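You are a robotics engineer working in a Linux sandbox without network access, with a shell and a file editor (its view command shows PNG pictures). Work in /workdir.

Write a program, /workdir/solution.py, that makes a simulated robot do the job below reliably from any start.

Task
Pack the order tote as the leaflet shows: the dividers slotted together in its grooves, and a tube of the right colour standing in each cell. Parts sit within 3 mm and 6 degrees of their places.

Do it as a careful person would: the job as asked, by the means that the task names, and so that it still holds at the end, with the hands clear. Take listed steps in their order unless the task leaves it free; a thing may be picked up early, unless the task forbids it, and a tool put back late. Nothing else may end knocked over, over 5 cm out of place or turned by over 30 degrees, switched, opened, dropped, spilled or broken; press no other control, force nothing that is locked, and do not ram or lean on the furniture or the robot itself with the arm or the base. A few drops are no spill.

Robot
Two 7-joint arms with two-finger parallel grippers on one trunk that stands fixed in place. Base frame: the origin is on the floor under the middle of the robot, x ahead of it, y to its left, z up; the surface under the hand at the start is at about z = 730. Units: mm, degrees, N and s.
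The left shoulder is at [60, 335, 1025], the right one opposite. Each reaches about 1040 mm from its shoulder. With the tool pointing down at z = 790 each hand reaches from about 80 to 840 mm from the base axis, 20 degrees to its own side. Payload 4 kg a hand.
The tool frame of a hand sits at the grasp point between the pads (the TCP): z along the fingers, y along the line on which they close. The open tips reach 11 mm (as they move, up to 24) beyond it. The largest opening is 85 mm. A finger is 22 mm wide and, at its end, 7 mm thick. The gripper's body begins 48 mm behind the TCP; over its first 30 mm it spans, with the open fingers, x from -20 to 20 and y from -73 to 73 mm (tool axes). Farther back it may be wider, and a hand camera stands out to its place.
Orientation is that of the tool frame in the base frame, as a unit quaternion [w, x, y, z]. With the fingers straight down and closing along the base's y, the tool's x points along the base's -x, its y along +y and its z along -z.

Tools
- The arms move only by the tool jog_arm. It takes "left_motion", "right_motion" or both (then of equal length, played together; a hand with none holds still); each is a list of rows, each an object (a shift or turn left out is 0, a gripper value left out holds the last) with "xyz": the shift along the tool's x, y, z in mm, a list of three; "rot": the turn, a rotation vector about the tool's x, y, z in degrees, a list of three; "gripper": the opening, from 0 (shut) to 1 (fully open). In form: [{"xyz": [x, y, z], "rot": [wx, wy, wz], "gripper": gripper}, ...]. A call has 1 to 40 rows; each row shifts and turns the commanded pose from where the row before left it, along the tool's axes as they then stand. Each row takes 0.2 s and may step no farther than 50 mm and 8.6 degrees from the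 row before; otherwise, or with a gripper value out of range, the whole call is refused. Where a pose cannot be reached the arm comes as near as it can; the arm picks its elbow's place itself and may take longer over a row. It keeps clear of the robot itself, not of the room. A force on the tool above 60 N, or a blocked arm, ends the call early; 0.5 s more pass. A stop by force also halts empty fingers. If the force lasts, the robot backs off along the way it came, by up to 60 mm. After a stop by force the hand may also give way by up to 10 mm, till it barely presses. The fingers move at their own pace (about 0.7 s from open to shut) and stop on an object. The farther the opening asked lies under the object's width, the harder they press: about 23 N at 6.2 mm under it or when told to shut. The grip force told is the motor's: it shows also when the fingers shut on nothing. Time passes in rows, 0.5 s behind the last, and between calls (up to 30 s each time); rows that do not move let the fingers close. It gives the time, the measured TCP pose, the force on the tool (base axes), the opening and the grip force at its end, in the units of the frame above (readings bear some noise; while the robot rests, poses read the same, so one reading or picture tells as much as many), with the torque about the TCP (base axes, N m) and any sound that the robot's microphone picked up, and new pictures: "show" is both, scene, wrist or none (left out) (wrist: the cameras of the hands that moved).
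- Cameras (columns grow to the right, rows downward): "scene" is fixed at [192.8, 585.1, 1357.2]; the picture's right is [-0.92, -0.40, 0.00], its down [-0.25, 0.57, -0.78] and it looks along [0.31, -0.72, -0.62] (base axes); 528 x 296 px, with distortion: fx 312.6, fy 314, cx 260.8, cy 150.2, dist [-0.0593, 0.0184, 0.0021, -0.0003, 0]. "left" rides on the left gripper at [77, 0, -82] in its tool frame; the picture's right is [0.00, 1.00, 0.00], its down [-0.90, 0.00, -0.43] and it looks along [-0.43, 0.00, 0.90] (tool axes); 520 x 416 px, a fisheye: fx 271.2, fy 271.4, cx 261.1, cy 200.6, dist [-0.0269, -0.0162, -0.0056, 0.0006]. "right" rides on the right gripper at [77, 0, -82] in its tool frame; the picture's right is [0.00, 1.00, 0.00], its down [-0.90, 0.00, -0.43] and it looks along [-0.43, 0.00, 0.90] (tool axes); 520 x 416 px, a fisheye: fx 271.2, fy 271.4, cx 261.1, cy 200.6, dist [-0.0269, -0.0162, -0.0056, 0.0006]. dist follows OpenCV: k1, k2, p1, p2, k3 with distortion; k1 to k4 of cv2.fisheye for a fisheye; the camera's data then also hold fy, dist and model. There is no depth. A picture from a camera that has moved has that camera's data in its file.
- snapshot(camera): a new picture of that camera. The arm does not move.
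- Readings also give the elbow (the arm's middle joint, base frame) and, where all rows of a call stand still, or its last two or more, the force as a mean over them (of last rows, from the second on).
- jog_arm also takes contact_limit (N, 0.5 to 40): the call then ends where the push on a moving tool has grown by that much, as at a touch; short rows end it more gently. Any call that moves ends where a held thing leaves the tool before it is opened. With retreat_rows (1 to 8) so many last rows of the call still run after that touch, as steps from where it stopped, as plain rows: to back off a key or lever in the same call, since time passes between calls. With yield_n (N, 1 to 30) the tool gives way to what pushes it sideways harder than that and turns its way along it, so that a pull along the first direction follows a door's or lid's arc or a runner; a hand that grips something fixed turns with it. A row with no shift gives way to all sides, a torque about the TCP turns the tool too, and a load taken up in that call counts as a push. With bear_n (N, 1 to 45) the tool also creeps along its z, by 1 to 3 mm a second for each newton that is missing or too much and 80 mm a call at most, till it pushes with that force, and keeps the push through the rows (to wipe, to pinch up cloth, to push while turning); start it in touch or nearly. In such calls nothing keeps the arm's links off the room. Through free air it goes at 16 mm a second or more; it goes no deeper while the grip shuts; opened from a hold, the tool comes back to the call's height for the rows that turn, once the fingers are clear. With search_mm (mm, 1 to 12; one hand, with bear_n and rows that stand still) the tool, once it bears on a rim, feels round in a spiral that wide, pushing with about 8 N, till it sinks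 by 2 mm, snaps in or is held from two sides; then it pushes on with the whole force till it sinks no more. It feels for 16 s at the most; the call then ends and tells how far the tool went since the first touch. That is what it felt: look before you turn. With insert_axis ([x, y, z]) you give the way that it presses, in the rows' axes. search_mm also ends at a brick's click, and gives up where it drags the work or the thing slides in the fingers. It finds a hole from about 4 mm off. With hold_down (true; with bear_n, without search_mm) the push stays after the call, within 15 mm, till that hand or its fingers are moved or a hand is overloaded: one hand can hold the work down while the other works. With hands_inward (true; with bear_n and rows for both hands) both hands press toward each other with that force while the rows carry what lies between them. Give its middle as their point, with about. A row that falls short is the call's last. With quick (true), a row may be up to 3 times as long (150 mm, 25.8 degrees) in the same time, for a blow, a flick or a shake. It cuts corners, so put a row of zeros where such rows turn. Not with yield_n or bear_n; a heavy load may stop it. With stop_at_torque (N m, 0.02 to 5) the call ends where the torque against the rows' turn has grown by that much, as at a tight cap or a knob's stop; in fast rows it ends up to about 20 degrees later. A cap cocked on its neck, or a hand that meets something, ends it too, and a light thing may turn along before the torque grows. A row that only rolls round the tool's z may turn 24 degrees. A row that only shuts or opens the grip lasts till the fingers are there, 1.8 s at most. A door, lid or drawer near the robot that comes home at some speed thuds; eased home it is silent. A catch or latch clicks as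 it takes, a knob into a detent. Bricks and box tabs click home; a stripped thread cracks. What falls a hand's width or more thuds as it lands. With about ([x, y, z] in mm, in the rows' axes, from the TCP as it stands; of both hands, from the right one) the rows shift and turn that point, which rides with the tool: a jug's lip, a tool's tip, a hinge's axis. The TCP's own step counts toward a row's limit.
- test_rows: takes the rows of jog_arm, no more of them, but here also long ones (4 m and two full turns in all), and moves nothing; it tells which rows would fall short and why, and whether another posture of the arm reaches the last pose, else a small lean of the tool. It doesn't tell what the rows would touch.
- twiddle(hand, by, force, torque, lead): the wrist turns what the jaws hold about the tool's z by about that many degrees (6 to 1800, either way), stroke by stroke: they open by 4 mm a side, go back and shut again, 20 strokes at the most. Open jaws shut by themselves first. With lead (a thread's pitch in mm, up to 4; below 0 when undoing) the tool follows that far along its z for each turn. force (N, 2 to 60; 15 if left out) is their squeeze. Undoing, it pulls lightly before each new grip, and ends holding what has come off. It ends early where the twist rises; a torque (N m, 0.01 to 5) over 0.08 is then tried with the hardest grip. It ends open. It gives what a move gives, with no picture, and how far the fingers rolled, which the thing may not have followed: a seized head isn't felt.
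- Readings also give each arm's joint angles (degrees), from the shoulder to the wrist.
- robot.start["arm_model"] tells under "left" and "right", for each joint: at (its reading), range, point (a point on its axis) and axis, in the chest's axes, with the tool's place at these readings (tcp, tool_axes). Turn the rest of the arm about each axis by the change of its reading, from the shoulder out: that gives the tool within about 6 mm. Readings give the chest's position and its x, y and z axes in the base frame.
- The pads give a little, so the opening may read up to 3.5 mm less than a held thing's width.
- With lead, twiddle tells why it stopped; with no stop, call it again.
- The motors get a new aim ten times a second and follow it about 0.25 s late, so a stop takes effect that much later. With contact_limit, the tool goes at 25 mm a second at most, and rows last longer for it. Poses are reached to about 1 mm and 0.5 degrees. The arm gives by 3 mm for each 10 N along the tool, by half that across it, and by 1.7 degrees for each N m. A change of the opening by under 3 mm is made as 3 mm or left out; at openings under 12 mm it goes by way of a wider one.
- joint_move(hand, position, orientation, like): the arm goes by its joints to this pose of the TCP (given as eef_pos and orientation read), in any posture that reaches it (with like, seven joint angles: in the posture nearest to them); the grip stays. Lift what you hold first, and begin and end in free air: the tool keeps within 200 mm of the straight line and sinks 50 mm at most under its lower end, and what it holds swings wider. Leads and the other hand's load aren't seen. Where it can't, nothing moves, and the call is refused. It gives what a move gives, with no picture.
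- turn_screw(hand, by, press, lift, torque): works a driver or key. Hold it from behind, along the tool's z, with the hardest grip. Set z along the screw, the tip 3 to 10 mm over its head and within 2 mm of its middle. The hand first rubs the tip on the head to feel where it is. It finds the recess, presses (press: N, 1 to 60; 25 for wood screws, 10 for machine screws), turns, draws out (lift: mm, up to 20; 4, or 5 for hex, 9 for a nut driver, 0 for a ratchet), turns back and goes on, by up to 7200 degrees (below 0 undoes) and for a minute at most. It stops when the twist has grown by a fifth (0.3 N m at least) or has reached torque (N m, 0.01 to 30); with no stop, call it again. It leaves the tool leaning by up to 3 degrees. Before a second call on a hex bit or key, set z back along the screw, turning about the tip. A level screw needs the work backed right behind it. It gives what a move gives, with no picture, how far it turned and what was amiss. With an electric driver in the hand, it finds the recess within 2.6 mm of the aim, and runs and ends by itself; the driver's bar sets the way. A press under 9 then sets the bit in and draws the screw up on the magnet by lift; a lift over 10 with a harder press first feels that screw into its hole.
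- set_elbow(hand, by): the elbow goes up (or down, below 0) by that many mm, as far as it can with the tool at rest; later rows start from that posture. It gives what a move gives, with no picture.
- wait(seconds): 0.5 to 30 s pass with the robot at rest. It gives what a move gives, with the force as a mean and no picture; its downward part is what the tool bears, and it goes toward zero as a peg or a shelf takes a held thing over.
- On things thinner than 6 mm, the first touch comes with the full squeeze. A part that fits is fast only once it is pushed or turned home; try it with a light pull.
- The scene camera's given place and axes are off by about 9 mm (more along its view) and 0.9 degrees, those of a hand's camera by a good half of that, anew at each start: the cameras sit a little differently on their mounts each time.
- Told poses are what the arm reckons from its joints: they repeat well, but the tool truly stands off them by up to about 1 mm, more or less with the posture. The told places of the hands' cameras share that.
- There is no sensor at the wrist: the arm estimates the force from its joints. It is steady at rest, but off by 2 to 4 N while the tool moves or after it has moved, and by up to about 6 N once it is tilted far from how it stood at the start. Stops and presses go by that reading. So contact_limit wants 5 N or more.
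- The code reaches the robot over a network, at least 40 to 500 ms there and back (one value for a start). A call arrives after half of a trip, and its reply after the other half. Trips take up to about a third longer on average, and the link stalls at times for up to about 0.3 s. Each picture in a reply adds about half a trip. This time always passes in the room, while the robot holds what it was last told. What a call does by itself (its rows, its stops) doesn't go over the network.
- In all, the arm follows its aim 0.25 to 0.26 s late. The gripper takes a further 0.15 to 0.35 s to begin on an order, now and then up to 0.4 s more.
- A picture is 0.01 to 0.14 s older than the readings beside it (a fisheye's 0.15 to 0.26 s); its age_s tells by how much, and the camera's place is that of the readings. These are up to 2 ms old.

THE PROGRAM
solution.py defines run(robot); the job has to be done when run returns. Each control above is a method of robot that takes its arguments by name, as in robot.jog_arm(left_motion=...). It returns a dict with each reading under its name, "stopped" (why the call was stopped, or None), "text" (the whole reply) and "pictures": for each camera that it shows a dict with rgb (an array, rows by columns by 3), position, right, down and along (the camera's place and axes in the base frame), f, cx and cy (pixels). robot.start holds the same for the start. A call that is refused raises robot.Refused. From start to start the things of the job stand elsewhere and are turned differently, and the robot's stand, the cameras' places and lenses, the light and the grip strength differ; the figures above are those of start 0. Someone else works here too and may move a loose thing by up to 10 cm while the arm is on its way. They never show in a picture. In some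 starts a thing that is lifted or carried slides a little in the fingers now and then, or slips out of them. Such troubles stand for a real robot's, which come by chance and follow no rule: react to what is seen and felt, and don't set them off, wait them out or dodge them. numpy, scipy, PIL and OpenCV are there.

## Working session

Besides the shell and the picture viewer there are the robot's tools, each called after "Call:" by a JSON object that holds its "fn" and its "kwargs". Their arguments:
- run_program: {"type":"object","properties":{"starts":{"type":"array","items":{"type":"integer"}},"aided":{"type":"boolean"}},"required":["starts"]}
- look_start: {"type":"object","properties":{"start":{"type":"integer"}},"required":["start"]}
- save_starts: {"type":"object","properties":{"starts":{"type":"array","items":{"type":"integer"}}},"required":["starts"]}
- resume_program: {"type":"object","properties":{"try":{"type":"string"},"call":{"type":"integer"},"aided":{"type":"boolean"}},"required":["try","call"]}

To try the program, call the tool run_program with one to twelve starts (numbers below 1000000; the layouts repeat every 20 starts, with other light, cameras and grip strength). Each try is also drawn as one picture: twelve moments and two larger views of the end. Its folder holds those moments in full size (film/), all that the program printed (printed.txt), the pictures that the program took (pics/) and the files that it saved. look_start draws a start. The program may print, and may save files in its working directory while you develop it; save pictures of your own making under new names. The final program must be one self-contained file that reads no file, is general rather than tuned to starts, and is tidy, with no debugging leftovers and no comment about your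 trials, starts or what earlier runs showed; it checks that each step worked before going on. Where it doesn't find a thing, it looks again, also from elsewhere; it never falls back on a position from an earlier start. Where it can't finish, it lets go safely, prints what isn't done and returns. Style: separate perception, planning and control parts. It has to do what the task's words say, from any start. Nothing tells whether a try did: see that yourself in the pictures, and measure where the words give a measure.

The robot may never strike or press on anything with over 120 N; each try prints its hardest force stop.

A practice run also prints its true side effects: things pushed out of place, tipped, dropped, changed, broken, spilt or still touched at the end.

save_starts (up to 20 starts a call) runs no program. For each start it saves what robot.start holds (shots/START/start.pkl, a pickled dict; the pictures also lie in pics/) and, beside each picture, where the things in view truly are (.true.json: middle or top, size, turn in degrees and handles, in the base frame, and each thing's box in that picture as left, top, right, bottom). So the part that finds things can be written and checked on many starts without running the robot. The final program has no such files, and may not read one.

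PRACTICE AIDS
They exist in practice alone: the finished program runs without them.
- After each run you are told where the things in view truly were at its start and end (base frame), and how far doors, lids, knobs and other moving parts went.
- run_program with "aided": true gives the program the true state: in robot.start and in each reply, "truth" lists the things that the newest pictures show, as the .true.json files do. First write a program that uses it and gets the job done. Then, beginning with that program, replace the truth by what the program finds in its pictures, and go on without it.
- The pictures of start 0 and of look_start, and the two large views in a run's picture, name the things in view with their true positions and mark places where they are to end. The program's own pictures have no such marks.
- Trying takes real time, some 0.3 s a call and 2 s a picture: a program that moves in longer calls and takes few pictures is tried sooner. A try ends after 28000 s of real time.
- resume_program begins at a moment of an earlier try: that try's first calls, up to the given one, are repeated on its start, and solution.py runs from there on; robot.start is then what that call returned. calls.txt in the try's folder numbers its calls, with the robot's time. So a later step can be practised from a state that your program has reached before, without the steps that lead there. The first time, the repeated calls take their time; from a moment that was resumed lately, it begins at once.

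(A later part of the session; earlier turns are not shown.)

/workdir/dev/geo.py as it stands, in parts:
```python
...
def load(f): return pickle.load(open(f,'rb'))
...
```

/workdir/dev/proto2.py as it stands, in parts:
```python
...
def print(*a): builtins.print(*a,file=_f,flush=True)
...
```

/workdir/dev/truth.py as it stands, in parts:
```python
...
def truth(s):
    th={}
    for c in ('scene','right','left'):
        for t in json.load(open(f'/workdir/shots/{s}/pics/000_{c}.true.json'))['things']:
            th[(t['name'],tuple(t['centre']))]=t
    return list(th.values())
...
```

View /workdir/viz/a.png

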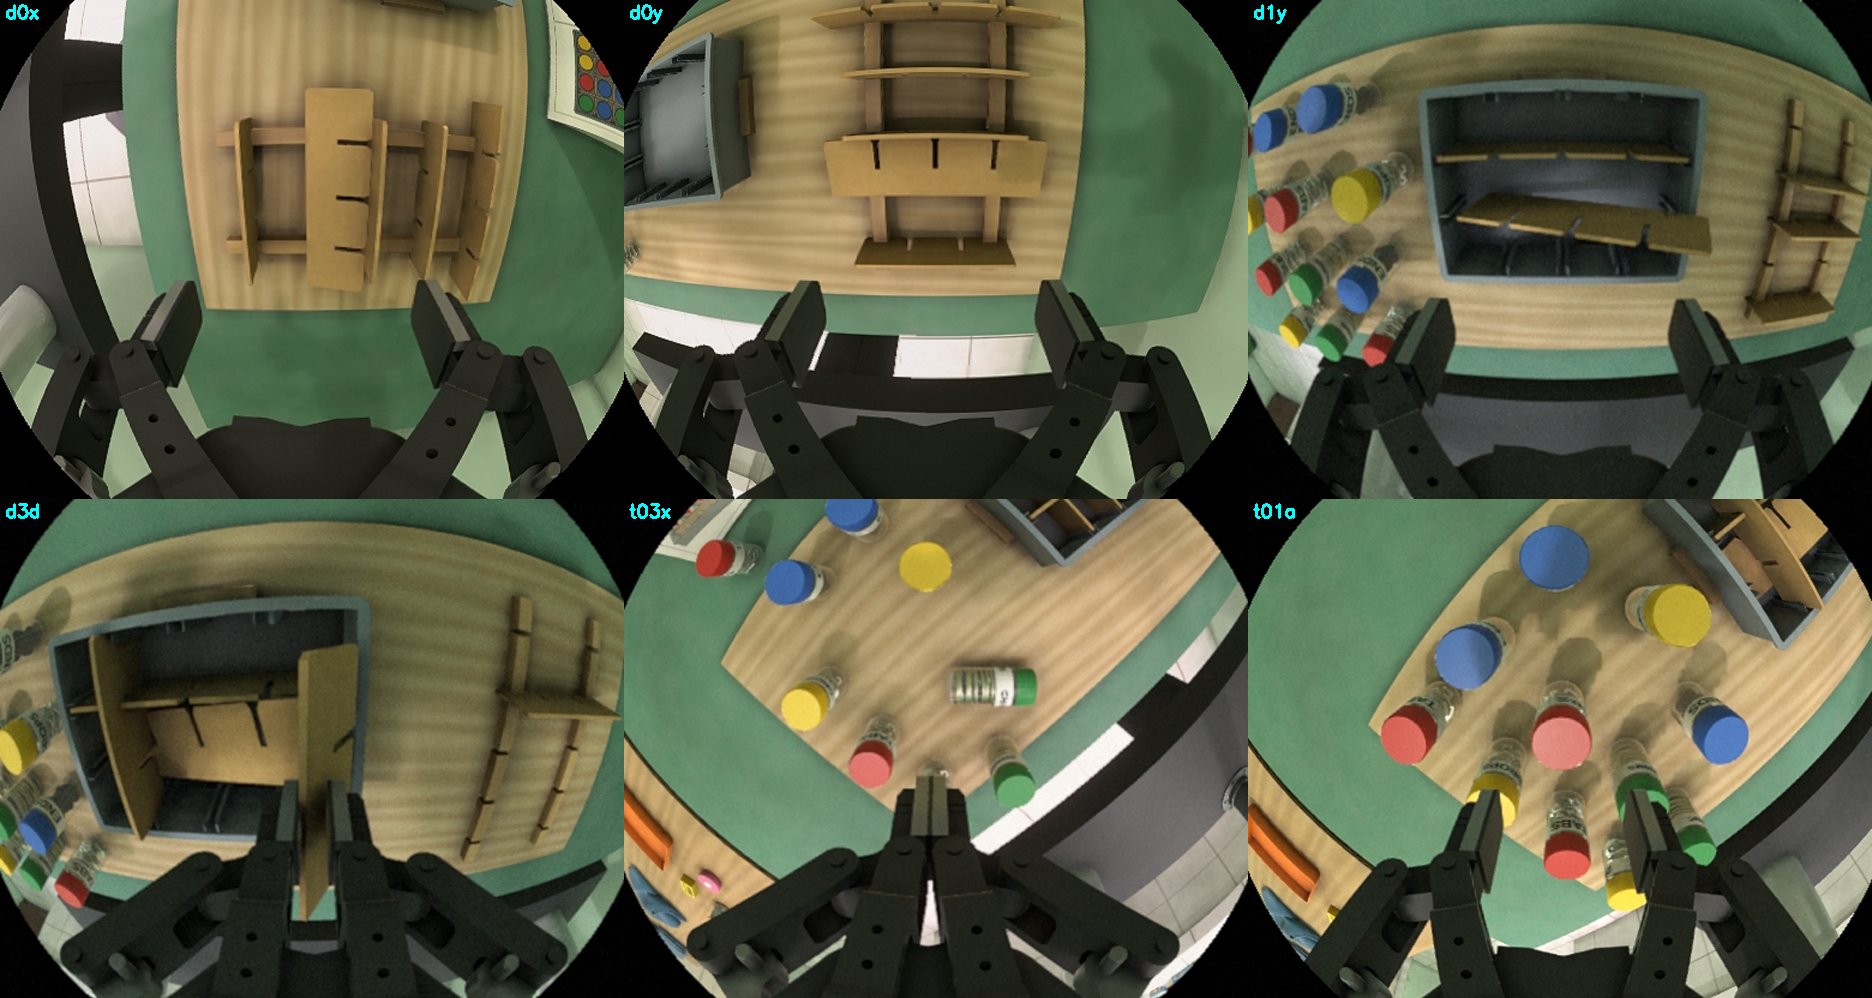

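```bash
cd /workdir && ls && ls dev runs && cat dev/geo.py dev/truth.py dev/mont.py
```

```text
dev
pics
runs
shots
solution.py
start0
viz
dev:
ba.py
ba2.py
base.py
geo.py
mont.py
proto.py
proto2.py
t1.py
truth.py

runs:
002_start1
003_start0
004_start0
005_start0
006_start0
007_start1
007_start2
007_start3
007_start4
007_start5
007_start6
008_start10
008_start11
008_start12
008_start13
008_start14
008_start15
008_start16
008_start17
008_start18
008_start19
008_start7
008_start8
import numpy as np, cv2, pickle
from scipy.spatial.transform import Rotation as Rot
from scipy.optimize import least_squares
from scipy.ndimage import map_coordinates
MOUNT=np.array([77.,0,-82])
_a=np.array([-0.4307,0,0.9025]);_a/=np.linalg.norm(_a)
MR=np.column_stack([[0,1,0],np.cross(_a,[0,1,0]),_a])
def load(f): return pickle.load(open(f,'rb'))
def campose(pic,c,mode):
    Rc=np.column_stack([pic['right'],pic['down'],pic['along']])
    if mode=='told':
        u,_,v=np.linalg.svd(Rc); Rc=u@v; Rt=Rc@MR.T; p=np.array(pic['position'])
    elif mode=='mix':
        u,_,v=np.linalg.svd(Rc); Rc=u@v; Rt=Rc@MR.T; p=pic['tcp']+Rt@MOUNT
    else:
        Rt=pic['R']; p=pic['tcp']+Rt@MOUNT; Rc=Rt@MR
    return p+Rt@c[:3], Rc@Rot.from_rotvec(c[3:6],degrees=True).as_matrix()
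def proj(pic,pose,P,k=(0,0,0,0)):
    q=(P-pose[0])@pose[1]; r=np.hypot(q[...,0],q[...,1])+1e-9; t=np.arctan2(r,q[...,2]); d=pic['dist']
    td=t*(1+(d[0]+k[3])*t**2+d[1]*t**4+d[2]*t**6+d[3]*t**8)
    return np.stack([pic['f']*(1+k[0])*td*q[...,0]/r+pic['cx']+k[1],pic['fy']*(1+k[0])*td*q[...,1]/r+pic['cy']+k[2]],-1)
def unproj(pic,pose,uv):
    uv=np.array(uv,float);x=(uv[...,0]-pic['cx'])/pic['f'];y=(uv[...,1]-pic['cy'])/pic['fy'];td=np.hypot(x,y)+1e-9;t=td.copy();d=pic['dist']
    for i in range(10): t=td/(1+d[0]*t**2+d[1]*t**4+d[2]*t**6+d[3]*t**8)
    return np.stack([np.sin(t)*x/td,np.sin(t)*y/td,np.cos(t)],-1)@pose[1].T
def onplane(pic,pose,uv,z):
    d=unproj(pic,pose,uv); return pose[0]+d*((z-pose[0][2])/d[...,2])[...,None]
def ortho(pic,pose,x0,x1,y0,y1,z,s):
    X,Y=np.meshgrid(np.arange(x1,x0,-1/s),np.arange(y1,y0,-1/s),indexing='ij')
    uv=proj(pic,pose,np.stack([X,Y,X*0+z],-1)).astype(np.float32)
    return cv2.remap(pic['rgb'],uv[...,0],uv[...,1],cv2.INTER_CUBIC)
import json,pickle
def truth(s):
    th={}
    for c in ('scene','right','left'):
        for t in json.load(open(f'/workdir/shots/{s}/pics/000_{c}.true.json'))['things']:
            th[(t['name'],tuple(t['centre']))]=t
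    return list(th.values())
def start(s): return pickle.load(open(f'/workdir/shots/{s}/start.pkl','rb'))
if __name__=='__main__':
  for s in range(20):
    st=start(s)
    print('---',s,st['left_eef_pos'],st['right_eef_pos'],st['pictures']['scene']['position'], st['chest position'], st['pictures']['left']['f'],st['pictures']['right']['f'])
    out={}
    for t in sorted(truth(s),key=lambda t:(t['name'],t['centre'])):
        out.setdefault((t['name'],tuple(t['size'])),[]).append(tuple(int(v) for v in t['centre'])+((int(t['yaw']),) if 'div' in t['name'] else ()))
    for k,v in out.items(): print('  ',k[0][:9],k[1],*v)
import sys,pickle,cv2,numpy as np
def mont(files,out,sc=2,cols=2):
    ims=[]
    for f in files:
        im=pickle.load(open(f,'rb'))['rgb'][:,:,::-1] if f.endswith('.pkl') else cv2.imread(f)
        im=cv2.resize(im,None,fx=sc,fy=sc,interpolation=cv2.INTER_CUBIC)
        cv2.putText(im,f.split('/')[-1][:-4],(5,18),0,0.6,(255,255,0),2); ims.append(im)
    h=max(i.shape[0] for i in ims);w=max(i.shape[1] for i in ims)
    ims=[cv2.copyMakeBorder(i,0,h-i.shape[0],0,w-i.shape[1],0) for i in ims]
    while len(ims)%cols: ims.append(np.zeros_like(ims[0]))
    cv2.imwrite(out,np.vstack([np.hstack(ims[r:r+cols]) for r in range(0,len(ims),cols)]))
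if __name__=='__main__': mont(sys.argv[4:],sys.argv[1],float(sys.argv[2]),int(sys.argv[3]))
```

```bash
cd /workdir && cat dev/proto2.py && cat dev/ba.py dev/ba2.py
```

```text
import numpy as np, cv2, pickle
from scipy.spatial.transform import Rotation as Rot
np.set_printoptions(suppress=True,precision=1,linewidth=200)
def quat_R(q): return Rot.from_quat([q[1],q[2],q[3],q[0]]).as_matrix()
def R_quat(R): q=Rot.from_matrix(R).as_quat(); return [q[3],q[0],q[1],q[2]]
DOWN=np.diag([-1.,1.,-1.])
def Rz(d): return Rot.from_euler('z',d,degrees=True).as_matrix()
def Ry(d): return Rot.from_euler('y',d,degrees=True).as_matrix()
def Y(d): return Rz(d)@DOWN
_f=open('log.txt','w')
import builtins
def print(*a): builtins.print(*a,file=_f,flush=True)
STILL={'xyz':[0,0,0]}
class Arm:
    def __init__(s,robot,side):
        s.robot=robot; s.side=side; s.read(robot.start); s.sync()
    def sync(s): s.cp=s.p.copy(); s.cR=s.R.copy()
    def read(s,r):
        s.r=r; s.p=np.array(r[s.side+'_eef_pos'],float); s.R=quat_R(r[s.side+'_orientation'])
        s.open=r[s.side+'_opening']; s.F=np.array(r[s.side+'_ft_force'])
    def rows(s,p0,R0,p,R,step=45,ang=8):
        rv=Rot.from_matrix(R0.T@R).as_rotvec(degrees=True)
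        n=max(1,int(np.ceil(max(np.linalg.norm(p-p0)/step,np.linalg.norm(rv)/ang))))
        out=[];Rc=R0
        for i in range(n):
            out.append({'xyz':(Rc.T@(p-p0)/n).tolist(),'rot':(rv/n).tolist()}); Rc=Rc@Rot.from_rotvec(rv/n,degrees=True).as_matrix()
        return out
    def jog(s,rows,name=None,**k):
        if name: k['show']='wrist'
        r=s.robot.jog_arm(**{s.side+'_motion':rows},**k); s.read(r)
        if name:
            pic=dict(r['pictures'][s.side]); pic.update(tcp=s.p,R=s.R,open=s.open,truth=r.get('truth'))
            pickle.dump(pic,open(name+'.pkl','wb'))
        watch(s,r)
        if r['stopped']: print('   STOP',r['stopped'])
        extra=[k for k in r if 'sound' in k]
        if extra: print('   ',[(k,r[k]) for k in extra])
        return r
    def go(s,p,R=None,step=45,grip=None,name=None,tag='',still=1,**k):
        p=np.array(p,float); R=s.cR if R is None else R
        rows=s.rows(s.cp,s.cR,p,R,step)+[dict(STILL)]*still
        if grip is not None: rows[0]['gripper']=grip
        r=s.jog(rows,name,**k)
        s.cp,s.cR=p,R
        if r['stopped']: s.sync()
        print(s.side[0],tag,name or '',p,'err',s.p-p,Rot.from_matrix(s.R@R.T).as_rotvec(degrees=True),'F',s.F,'o',s.open,'t',r['t'])
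        return r
    def grip(s,g,name=None):
        r=s.jog([{'gripper':g}],name); print(s.side[0],'grip',g,s.open,r[s.side+'_gripper_force'],s.F,s.p)

TR=[]; HELD=[None,None]
def things(r):
    tr=r.get('truth') or []
    return tr['things'] if isinstance(tr,dict) else tr
def watch(A,r):
    for t in things(r):
        c=np.array(t['centre']); same=[u for u in TR if u['name']==t['name']]
        if any(np.abs(c-u['centre']).max()<1.5 for u in same): continue
        if HELD[0] is not None and t['name']==HELD[0]['name'] and np.linalg.norm(c-A.p)<75 and A.open>1.5:
            rel=A.R.T@(c-A.p)
            if HELD[1] is None: HELD[1]=rel
            if np.abs(rel-HELD[1]).max()>1.6 or t['tilt']>0: print('   EV slide',t['name'],rel-HELD[1],'tilt',t['tilt'],'yaw',t['yaw']); HELD[1]=rel
            HELD[0].update(t); continue
        cur=[np.array(v['centre']) for v in things(r) if v['name']==t['name']]
        gone=[u for u in same if min(np.abs(k-u['centre']).max() for k in cur)>=1.5]
        if gone:
            u=HELD[0] if any(HELD[0] is g for g in gone) else min(gone,key=lambda u:np.linalg.norm(c-u['centre']))
            print('   EV move',t['name'],u['centre'],'->',c,'tilt',t['tilt'],'yaw',t['yaw'],'hand',A.p,'t',r['t']); u.update(t)
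def run(robot):
    L=Arm(robot,'left'); A=Arm(robot,'right')
    TR.extend(dict(t) for t in things(robot.start))
    dv=[t for t in TR if 'divider' in t['name']]; T=np.mean([t['centre'] for t in dv],0)[:2]+[35,250]
    L.read(robot.joint_move(hand='left',position=[400,330,1000],orientation=R_quat(Y(90)),like=[0,20,0,90,0,70,90])); L.sync()
    A.read(robot.joint_move(hand='right',position=[400,-300,1000],orientation=R_quat(Y(-90)),like=[0,20,0,90,0,70,90])); A.sync()
    lg=[t for t in dv if 'long' in t['name']]; sh=[t for t in dv if 'short' in t['name']]
    lost=lambda r:'left the tool' in (r['stopped'] or '')
    for i,(t,off,yaw) in enumerate(zip(lg+sh,[(21,0),(-21,0),(0,42),(0,0),(0,-42)],[-90,-90,-180,-180,-180])):
      for k in range(2):
        c=t['centre']
        if t['tilt']>5 or abs(c[2]-763)>2: break
        A.go([c[0],c[1],860],Y(-90),grip=0.3); c=t['centre']; A.go([c[0],c[1],791],Y(-90))
        HELD[:]=t,None; A.grip(0); g=T+off
        if lost(A.go([c[0],c[1],860],Y(-90),step=20)) or lost(A.go([*g,850],Y(yaw),step=30,name=f'd{i}d')) or lost(A.go([*g,790],Y(yaw),step=5,contact_limit=8)):
            HELD[0]=None; q=A.p.copy(); A.go([q[0],q[1],900],grip=1,name=f'd{i}x'); A.go([q[0],q[1],900],Y(-180),name=f'd{i}y'); A.go([q[0],q[1],900],Y(-90)); continue
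        A.grip(0.2); HELD[0]=None; A.go([*g,860]); break
    A.go([400,-330,950],Y(-90))
    tb=[t for t in TR if 'tube' in t['name'] and t['tilt']==0]
    L.go([T[0],T[1]+230,950],Y(135),name='U0')
    for i,col in enumerate('RRBGYRBBYYRG'):
      for k in range(2):
        c=[t for t in tb if t['name'][0]==col.lower() and t['tilt']<3 and t['centre'][2]<779]
        if not c: break
        t=min(c,key=lambda t:t['centre'][1]); c=t['centre']
        g=T+[42-42*(i//4),63-42*(i%4)]
        L.go([c[0],c[1],890],Y(135),grip=0.6,name=f't{i:02d}a'); c=t['centre']; L.go([c[0],c[1],890]); L.go([c[0],c[1],c[2]+38+4],Y(135))
        HELD[:]=t,None; L.grip(0)
        if lost(L.go([c[0],c[1],910],Y(135),step=25)) or lost(L.go([*g,905],Y(135),step=35,name=f't{i:02d}d')) or lost(L.go([*g,816],Y(135),step=5,contact_limit=6)):
            HELD[0]=None; L.go(L.p+[0,0,30],name=f't{i:02d}x'); continue
        L.grip(0.47); HELD[0]=None; tb.remove(t); L.go([*g,890],step=25); break
    L.go([*T,900],Y(90),grip=1,name='end')
from geo import *
import sys
R='/workdir/runs/005_start0/'
def rim(t,n=24):
    # t: x,y,z,yaw,ai,bi,ao,bo
    P=[];T=[];N=[]
    for a,b in ((t[4],t[5]),(t[6],t[7])):
        for s in (-1,1):
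            u=np.linspace(-1,1,n)
            P+= [np.c_[u*0+s*a,u*(t[5]-6),u*0],np.c_[u*(t[4]-6),u*0+s*b,u*0]]
            T+= [np.tile([0,1,0],(n,1)),np.tile([1,0,0],(n,1))]
    Rz=Rot.from_euler('z',t[3],degrees=True).as_matrix()
    return np.vstack(P)@Rz.T+t[:3],np.vstack(T)@Rz.T
def frame(pic,pose,P,T,k=(0,0,0,0)):
    uv=proj(pic,pose,P,k); tt=proj(pic,pose,P+T*0.5,k)-uv; tt/=np.linalg.norm(tt,axis=1)[:,None]
    return uv,tt,np.c_[-tt[:,1],tt[:,0]]
def visible(uv):
    u,v=uv.T
    return (u>5)&(u<514)&(v>5)&(v<410)&(np.hypot(u-261,v-201)<275)&~((v>228)&(np.abs(u-261)>65)&(np.abs(u-261)<125+(v-228)*1.2))&(v<325)
def edges(pic,uv,tt,nn,rng):
    im=cv2.GaussianBlur(pic['rgb'].astype(np.float32),(0,0),0.7)
    s=np.arange(-rng-1,rng+1.01,0.25); a=np.arange(-3,3.1,1)
    q=uv[:,None,None]+s[None,:,None,None]*nn[:,None,None]+a[None,None,:,None]*tt[:,None,None]
    q=q.astype(np.float32).reshape(len(uv),-1,2)
    pr=cv2.remap(im,q[...,0],q[...,1],cv2.INTER_CUBIC).reshape(len(uv),len(s),len(a),3).mean(2)
    g=np.linalg.norm(pr[:,8:]-pr[:,:-8],axis=2); ss=s[4:-4]
    i=np.clip(g.argmax(1),2,len(ss)-3); r=np.arange(len(uv))
    y0,y1,y2=g[r,i-2],g[r,i],g[r,i+2]
    off=ss[i]+0.5*np.clip(0.5*(y0-y2)/np.minimum(y0-2*y1+y2,-1e-6),-1,1)
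    return uv+off[:,None]*nn,(y1>6)&(np.abs(off)<rng-0.6)
def coarse(pic,t):
    pose=campose(pic,np.zeros(6),'told'); im=cv2.GaussianBlur(pic['rgb'].astype(np.float32),(0,0),1.2)
    gx=cv2.Sobel(im,-1,1,0);gy=cv2.Sobel(im,-1,0,1)
    def sc(d):
        P,T=rim(t+np.r_[d,0,0,0,0]); uv,tt,nn=frame(pic,pose,P,T); ok=visible(uv); u=uv[ok].round().astype(int)
        g=np.linalg.norm(gx[u[:,1],u[:,0]]*nn[ok,:1]+gy[u[:,1],u[:,0]]*nn[ok,1:],axis=1)
        return np.sqrt(g).mean()
    best=max(((sc([x,y,z,0]),x,y,z) for x in range(-12,13,2) for y in range(-14,15,2) for z in range(-9,10,3)))
    d=np.r_[best[1:],0.]
    from scipy.optimize import minimize
    d=minimize(lambda d:-sc(d),d,method='Nelder-Mead',options=dict(initial_simplex=d+np.vstack([np.zeros(4),np.eye(4)]),xatol=.1)).x
    return d
if __name__=='__main__':
  t0=np.array([435,-75,790,0,60.,81.,65.,86.])
  data={}
  for side,ns in (('r',range(9)),('l',range(14))):
    obs=[]
    for i in ns:
        pic=load(R+f'{side}{i:02d}.pkl'); d=coarse(pic,t0); t=t0+np.r_[d,0,0,0,0]; pose=campose(pic,np.zeros(6),'told')
        P,T=rim(t); uv,tt,nn=frame(pic,pose,P,T); m,ok=edges(pic,uv,tt,nn,3); ok&=visible(uv)
        obs.append([pic,m,nn,ok]); print(side,i,d.round(1),ok.sum())
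    data[side]=obs
  pickle.dump(data,open('/tmp/ba.pkl','wb'))
from ba import *
data=load('/tmp/ba.pkl'); np.set_printoptions(suppress=True,precision=3,linewidth=150)
for side,obs in data.items():
  for mode in ('told','mix','tcp'):
   for lens in (0,1):
    x=np.r_[435,-75,790,0,60.,81.,65.,86.,np.zeros(10)]
    def res(x):
        P,T=rim(x[:8]); k=x[14:]*lens*[.01,1,1,.01]
        return np.concatenate([((proj(p,campose(p,x[8:14],mode),P,k)-m)*nn).sum(1)[ok] for p,m,nn,ok in obs]+[x[14:]*1e-3])
    for it in range(3):
        r=least_squares(res,x,loss='cauchy',f_scale=0.7); x=r.x
        P,T=rim(x[:8])
        if it<2:
          for o in obs:
            uv,tt,nn=frame(o[0],campose(o[0],x[8:14],mode),P,T,x[14:]*lens*[.01,1,1,.01]); m,ok=edges(o[0],uv,tt,nn,3); o[1:]=m,nn,ok&visible(uv)
    print(side,mode,lens,'mad %.3f'%np.median(np.abs(r.fun)),x[:8].round(2),x[8:14].round(2),x[14:].round(2))
```

```bash
cd /workdir && ls runs/006_start0 runs/008_start11 runs/008_start14 | tr '\n' ' ' && python3 dev/mont.py viz/a.png 1.5 3 runs/006_start0/{T0,d0a,d0b,d0d,d2d,U0}.pkl
```

```text
runs/006_start0: T0.pkl U0.pkl calls.txt d0a.pkl d0b.pkl d0c.pkl d0d.pkl d0e.pkl d0f.pkl d1a.pkl d1b.pkl d1c.pkl d1d.pkl d1e.pkl d1f.pkl d2a.pkl d2b.pkl d2c.pkl d2d.pkl d2e.pkl d2f.pkl d3a.pkl d3b.pkl d3c.pkl d3d.pkl d3e.pkl d3f.pkl d4a.pkl d4b.pkl d4c.pkl d4d.pkl d4e.pkl d4f.pkl end.pkl film film.png pics printed.txt solution.py t00a.pkl t00b.pkl t00d.pkl t00e.pkl t00f.pkl t01a.pkl t01b.pkl t01d.pkl t01e.pkl t01f.pkl t02a.pkl t02b.pkl t02d.pkl t02e.pkl t02f.pkl t03a.pkl t03b.pkl t03d.pkl t03e.pkl t03f.pkl t04a.pkl t04b.pkl t04d.pkl t04e.pkl t04f.pkl t05a.pkl t05b.pkl t05d.pkl t05e.pkl t05f.pkl t06a.pkl t06b.pkl t06d.pkl t06e.pkl t06f.pkl t07a.pkl t07b.pkl t07d.pkl t07e.pkl t07f.pkl t08a.pkl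 t08b.pkl t08d.pkl t08e.pkl t08f.pkl t09a.pkl t09b.pkl t09d.pkl t09e.pkl t09f.pkl t10a.pkl t10b.pkl t10d.pkl t10e.pkl t10f.pkl t11a.pkl t11b.pkl t11d.pkl t11e.pkl t11f.pkl  runs/008_start11: U0.pkl calls.txt d0x.pkl d0y.pkl d1d.pkl d2d.pkl d3d.pkl d4d.pkl end.pkl film film.png log.txt pics printed.txt solution.py t00a.pkl t00d.pkl t01a.pkl t01d.pkl t01x.pkl t02a.pkl t02d.pkl t03a.pkl t03d.pkl t04a.pkl t04d.pkl t05a.pkl t05d.pkl t06a.pkl t06d.pkl t07a.pkl t07d.pkl t08a.pkl t08d.pkl t09a.pkl t09d.pkl t09x.pkl t10a.pkl t10d.pkl  runs/008_start14: U0.pkl calls.txt d0d.pkl d1d.pkl d1x.pkl d1y.pkl d2d.pkl d3d.pkl d4d.pkl end.pkl film film.png log.txt pics printed.txt solution.py t00a.pkl t00d.pkl t01a.pkl t01d.pkl t02a.pkl t02d.pkl t03a.pkl t03d.pkl t04a.pkl t04d.pkl t05a.pkl t05d.pkl t06a.pkl t06d.pkl t07a.pkl t07d.pkl t08a.pkl t08d.pkl t09a.pkl t09d.pkl t10a.pkl t10d.pkl 
```

View /workdir/viz/a.png

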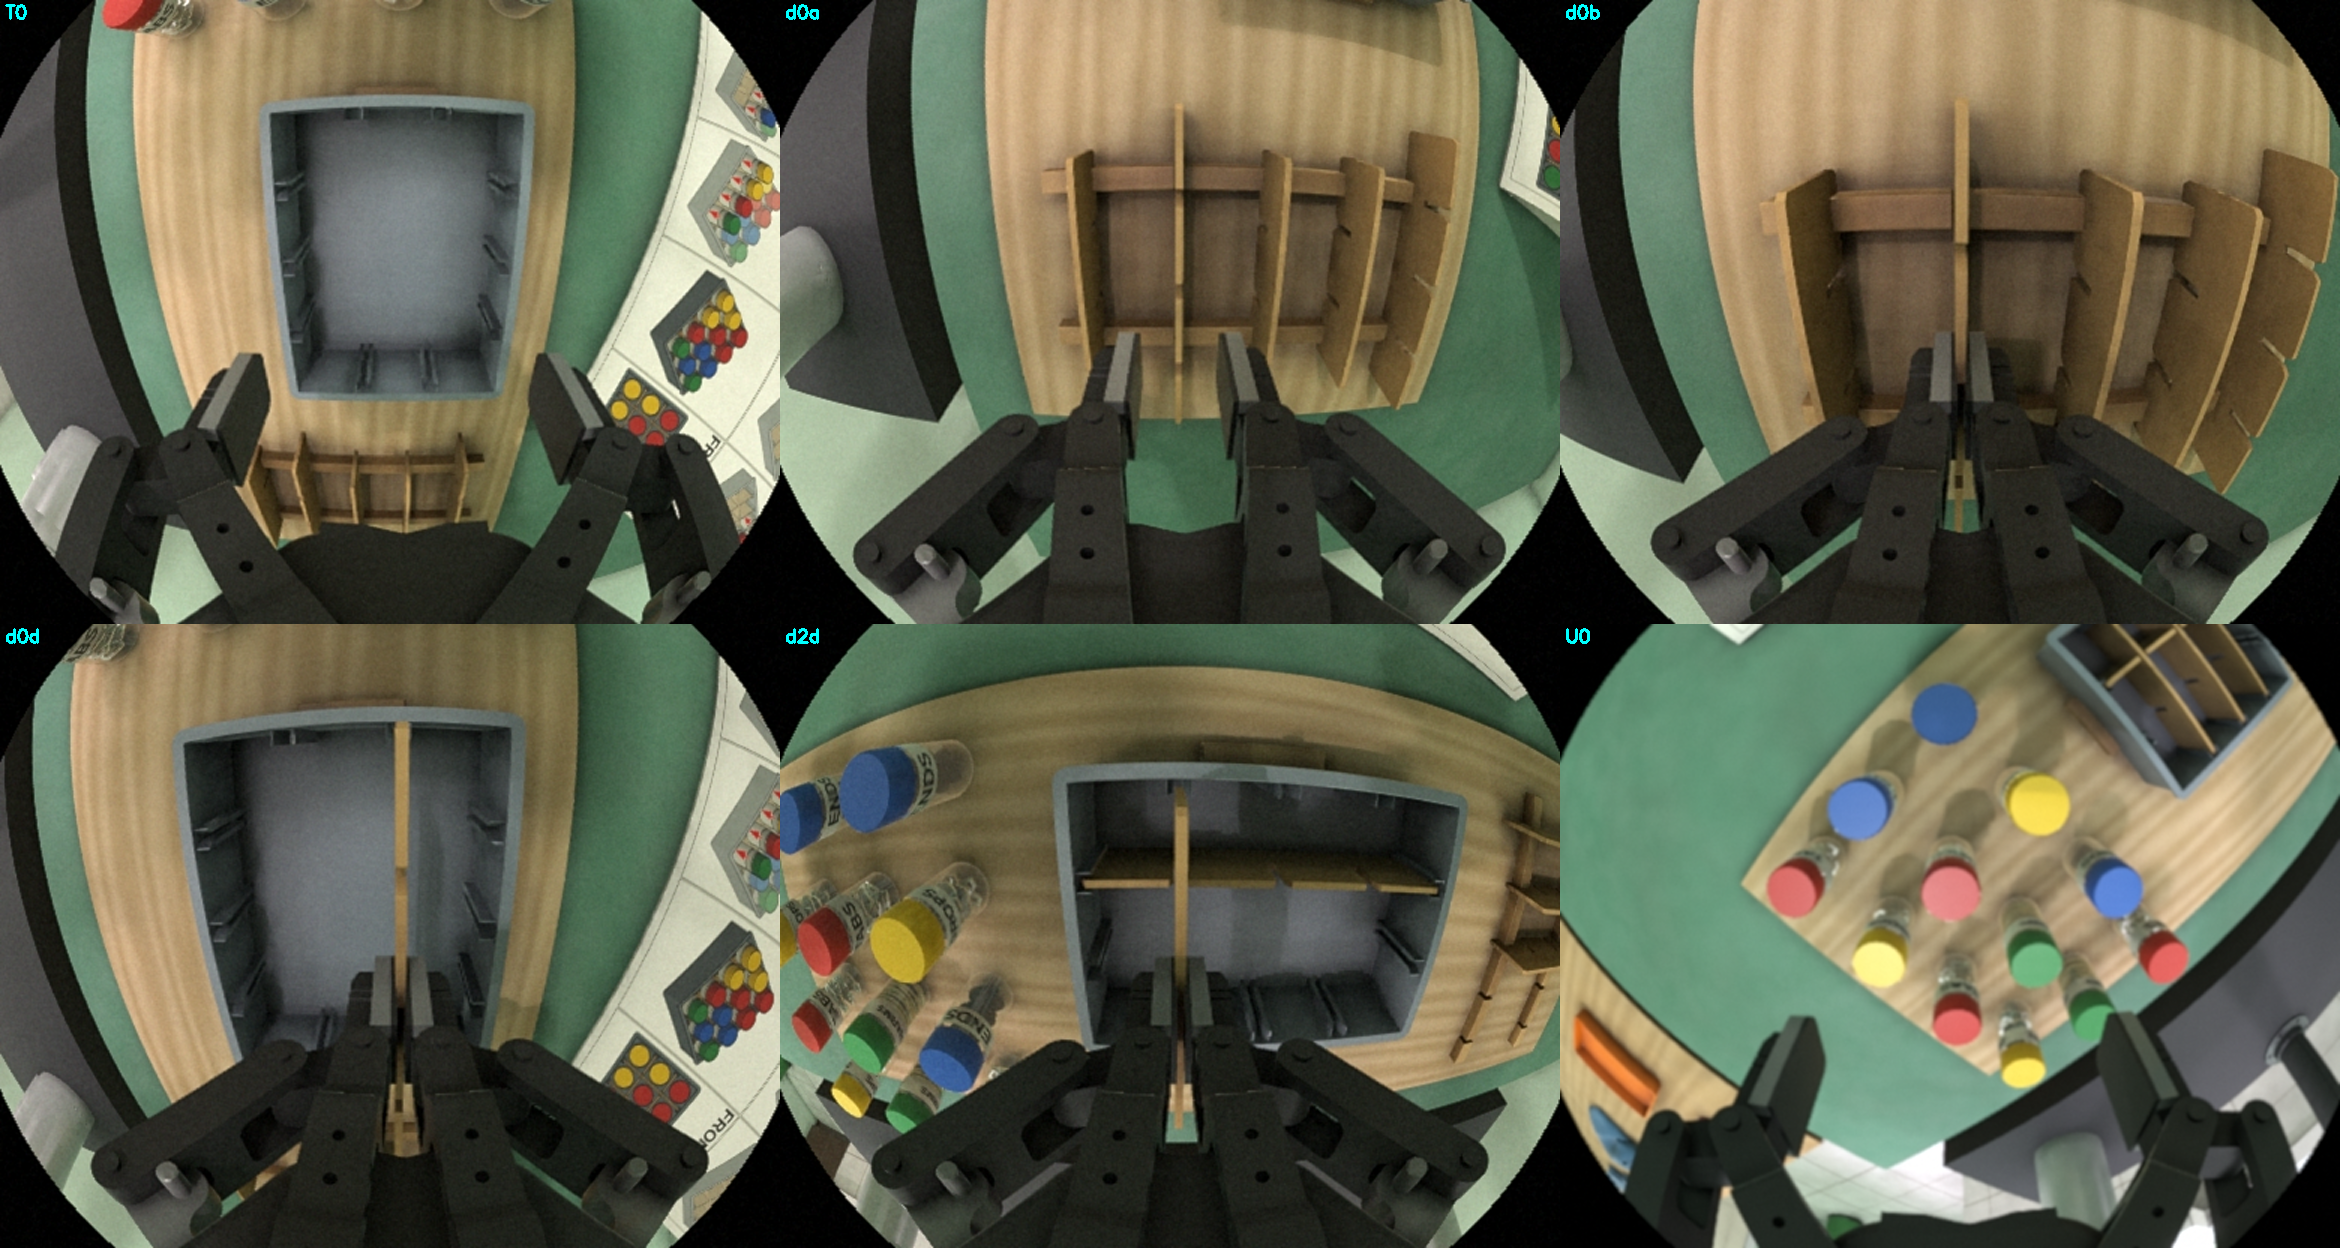

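View /workdir/start0/pics/000_scene.png

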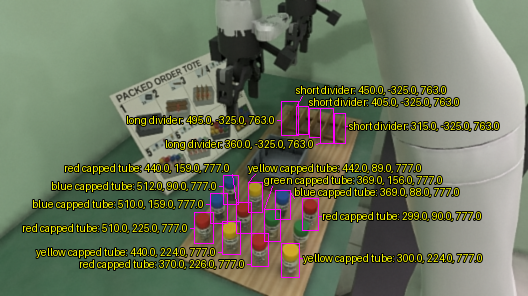

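```bash
cd /workdir && for s in 007_start{1..6} 008_start{7,8,10,11,12,13,14,15,16,17,18,19}; do n=$(grep -c "EV move" runs/$s/log.txt 2>/dev/null); m=$(grep -c "EV slide" runs/$s/log.txt 2>/dev/null); echo -n "$s:$n/$m "; done; echo; python3 - <<'E'
import sys; sys.path.insert(0,'dev')
from truth import *
import numpy as np
base=None
for s in range(20):
    T=truth(s); dv=[t for t in T if 'divider' in t['name']]
    if len(dv)<5: print(s,'few',len(dv))
    c=np.mean([t['centre'] for t in dv],0)[:2]+[35,250]
    rel=[(t['name'][0],np.array(t['centre'])-[*c,0]) for t in T if 'tube' in t['name']]
    if base is None: base=rel; print([(n,*p[:2].round().astype(int).tolist()) for n,p in rel])
    odd=[(n,*p.round().astype(int).tolist()) for n,p in rel if min(np.abs(p-q).max() for m,q in base if m==n)>8]
    print(s,c.round(),len(rel),odd)
E
```

```text
007_start1:/ 007_start2:/ 007_start3:/ 007_start4:/ 007_start5:/ 007_start6:/ 008_start7:2/2 008_start8:3/4 008_start10:1/0 008_start11:4/0 008_start12:1/2 008_start13:1/5 008_start14:51/17 008_start15:0/0 008_start16:1/0 008_start17:1/0 008_start18:0/2 008_start19:1/2 
[('r', 70, 300), ('r', -70, 301), ('b', -71, 163), ('g', -71, 231), ('y', 2, 164), ('r', 0, 234), ('b', 72, 165), ('b', 70, 234), ('y', -140, 299), ('y', 0, 299), ('r', -141, 165)]
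0 [440. -75.] 11 []
1 [440. -25.] 11 [('r', 208, 262, 768)]
2 [490.  25.] 11 [('r', 156, 263, 768)]
3 [440. -25.] 11 [('r', 172, 289, 768)]
4 [440. -25.] 11 [('y', -4, 145, 777)]
5 [440. -25.] 11 [('r', 97, 297, 777), ('y', 11, 303, 777)]
6 [440. -25.] 11 [('r', 94, 291, 777), ('y', -8, 136, 777), ('b', 85, 161, 777)]
7 [440. -75.] 11 []
8 [540. -25.] 11 []
9 [440. -25.] 11 [('r', 155, 292, 747)]
10 [490. -75.] 11 []
11 [540.  75.] 11 []
12 [440. -25.] 11 [('r', 87, 296, 777)]
13 [440.  25.] 11 [('r', 173, 254, 768), ('y', -8, 133, 777)]
14 [440.  75.] 11 [('y', 6, 139, 777)]
15 [440. -25.] 11 []
16 [ 440. -125.] 11 [('r', 179, 326, 768)]
17 [490. -25.] 11 [('r', 177, 312, 768), ('y', 4, 126, 777)]
18 [ 490. -125.] 11 []
19 [440. -25.] 11 [('y', -172, 294, 777)]
```

```bash
cd /workdir && python3 - <<'E'
import sys; sys.path.insert(0,'dev')
from geo import *
fs=['runs/006_start0/d0a.pkl','runs/008_start11/d0x.pkl','runs/008_start11/d0y.pkl','runs/008_start14/d1x.pkl']
rows=[]
for f in fs:
    p=load(f); im=cv2.GaussianBlur(p['rgb'].astype(np.float32),(0,0),1.0)+3
    L=np.log(im); a=L[...,1]-L[...,2]; b=L[...,0]-L[...,1]
    A=cv2.applyColorMap(np.clip((a-0.1)/0.7*255,0,255).astype(np.uint8),cv2.COLORMAP_TURBO)
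    B=cv2.applyColorMap(np.clip((b-0.0)/0.6*255,0,255).astype(np.uint8),cv2.COLORMAP_TURBO)
    rows.append(np.vstack([p['rgb'][:330,:,::-1],A[:330],B[:330]]))
cv2.imwrite('viz/a.png',np.hstack(rows))
E
```

```text
(no output)
```

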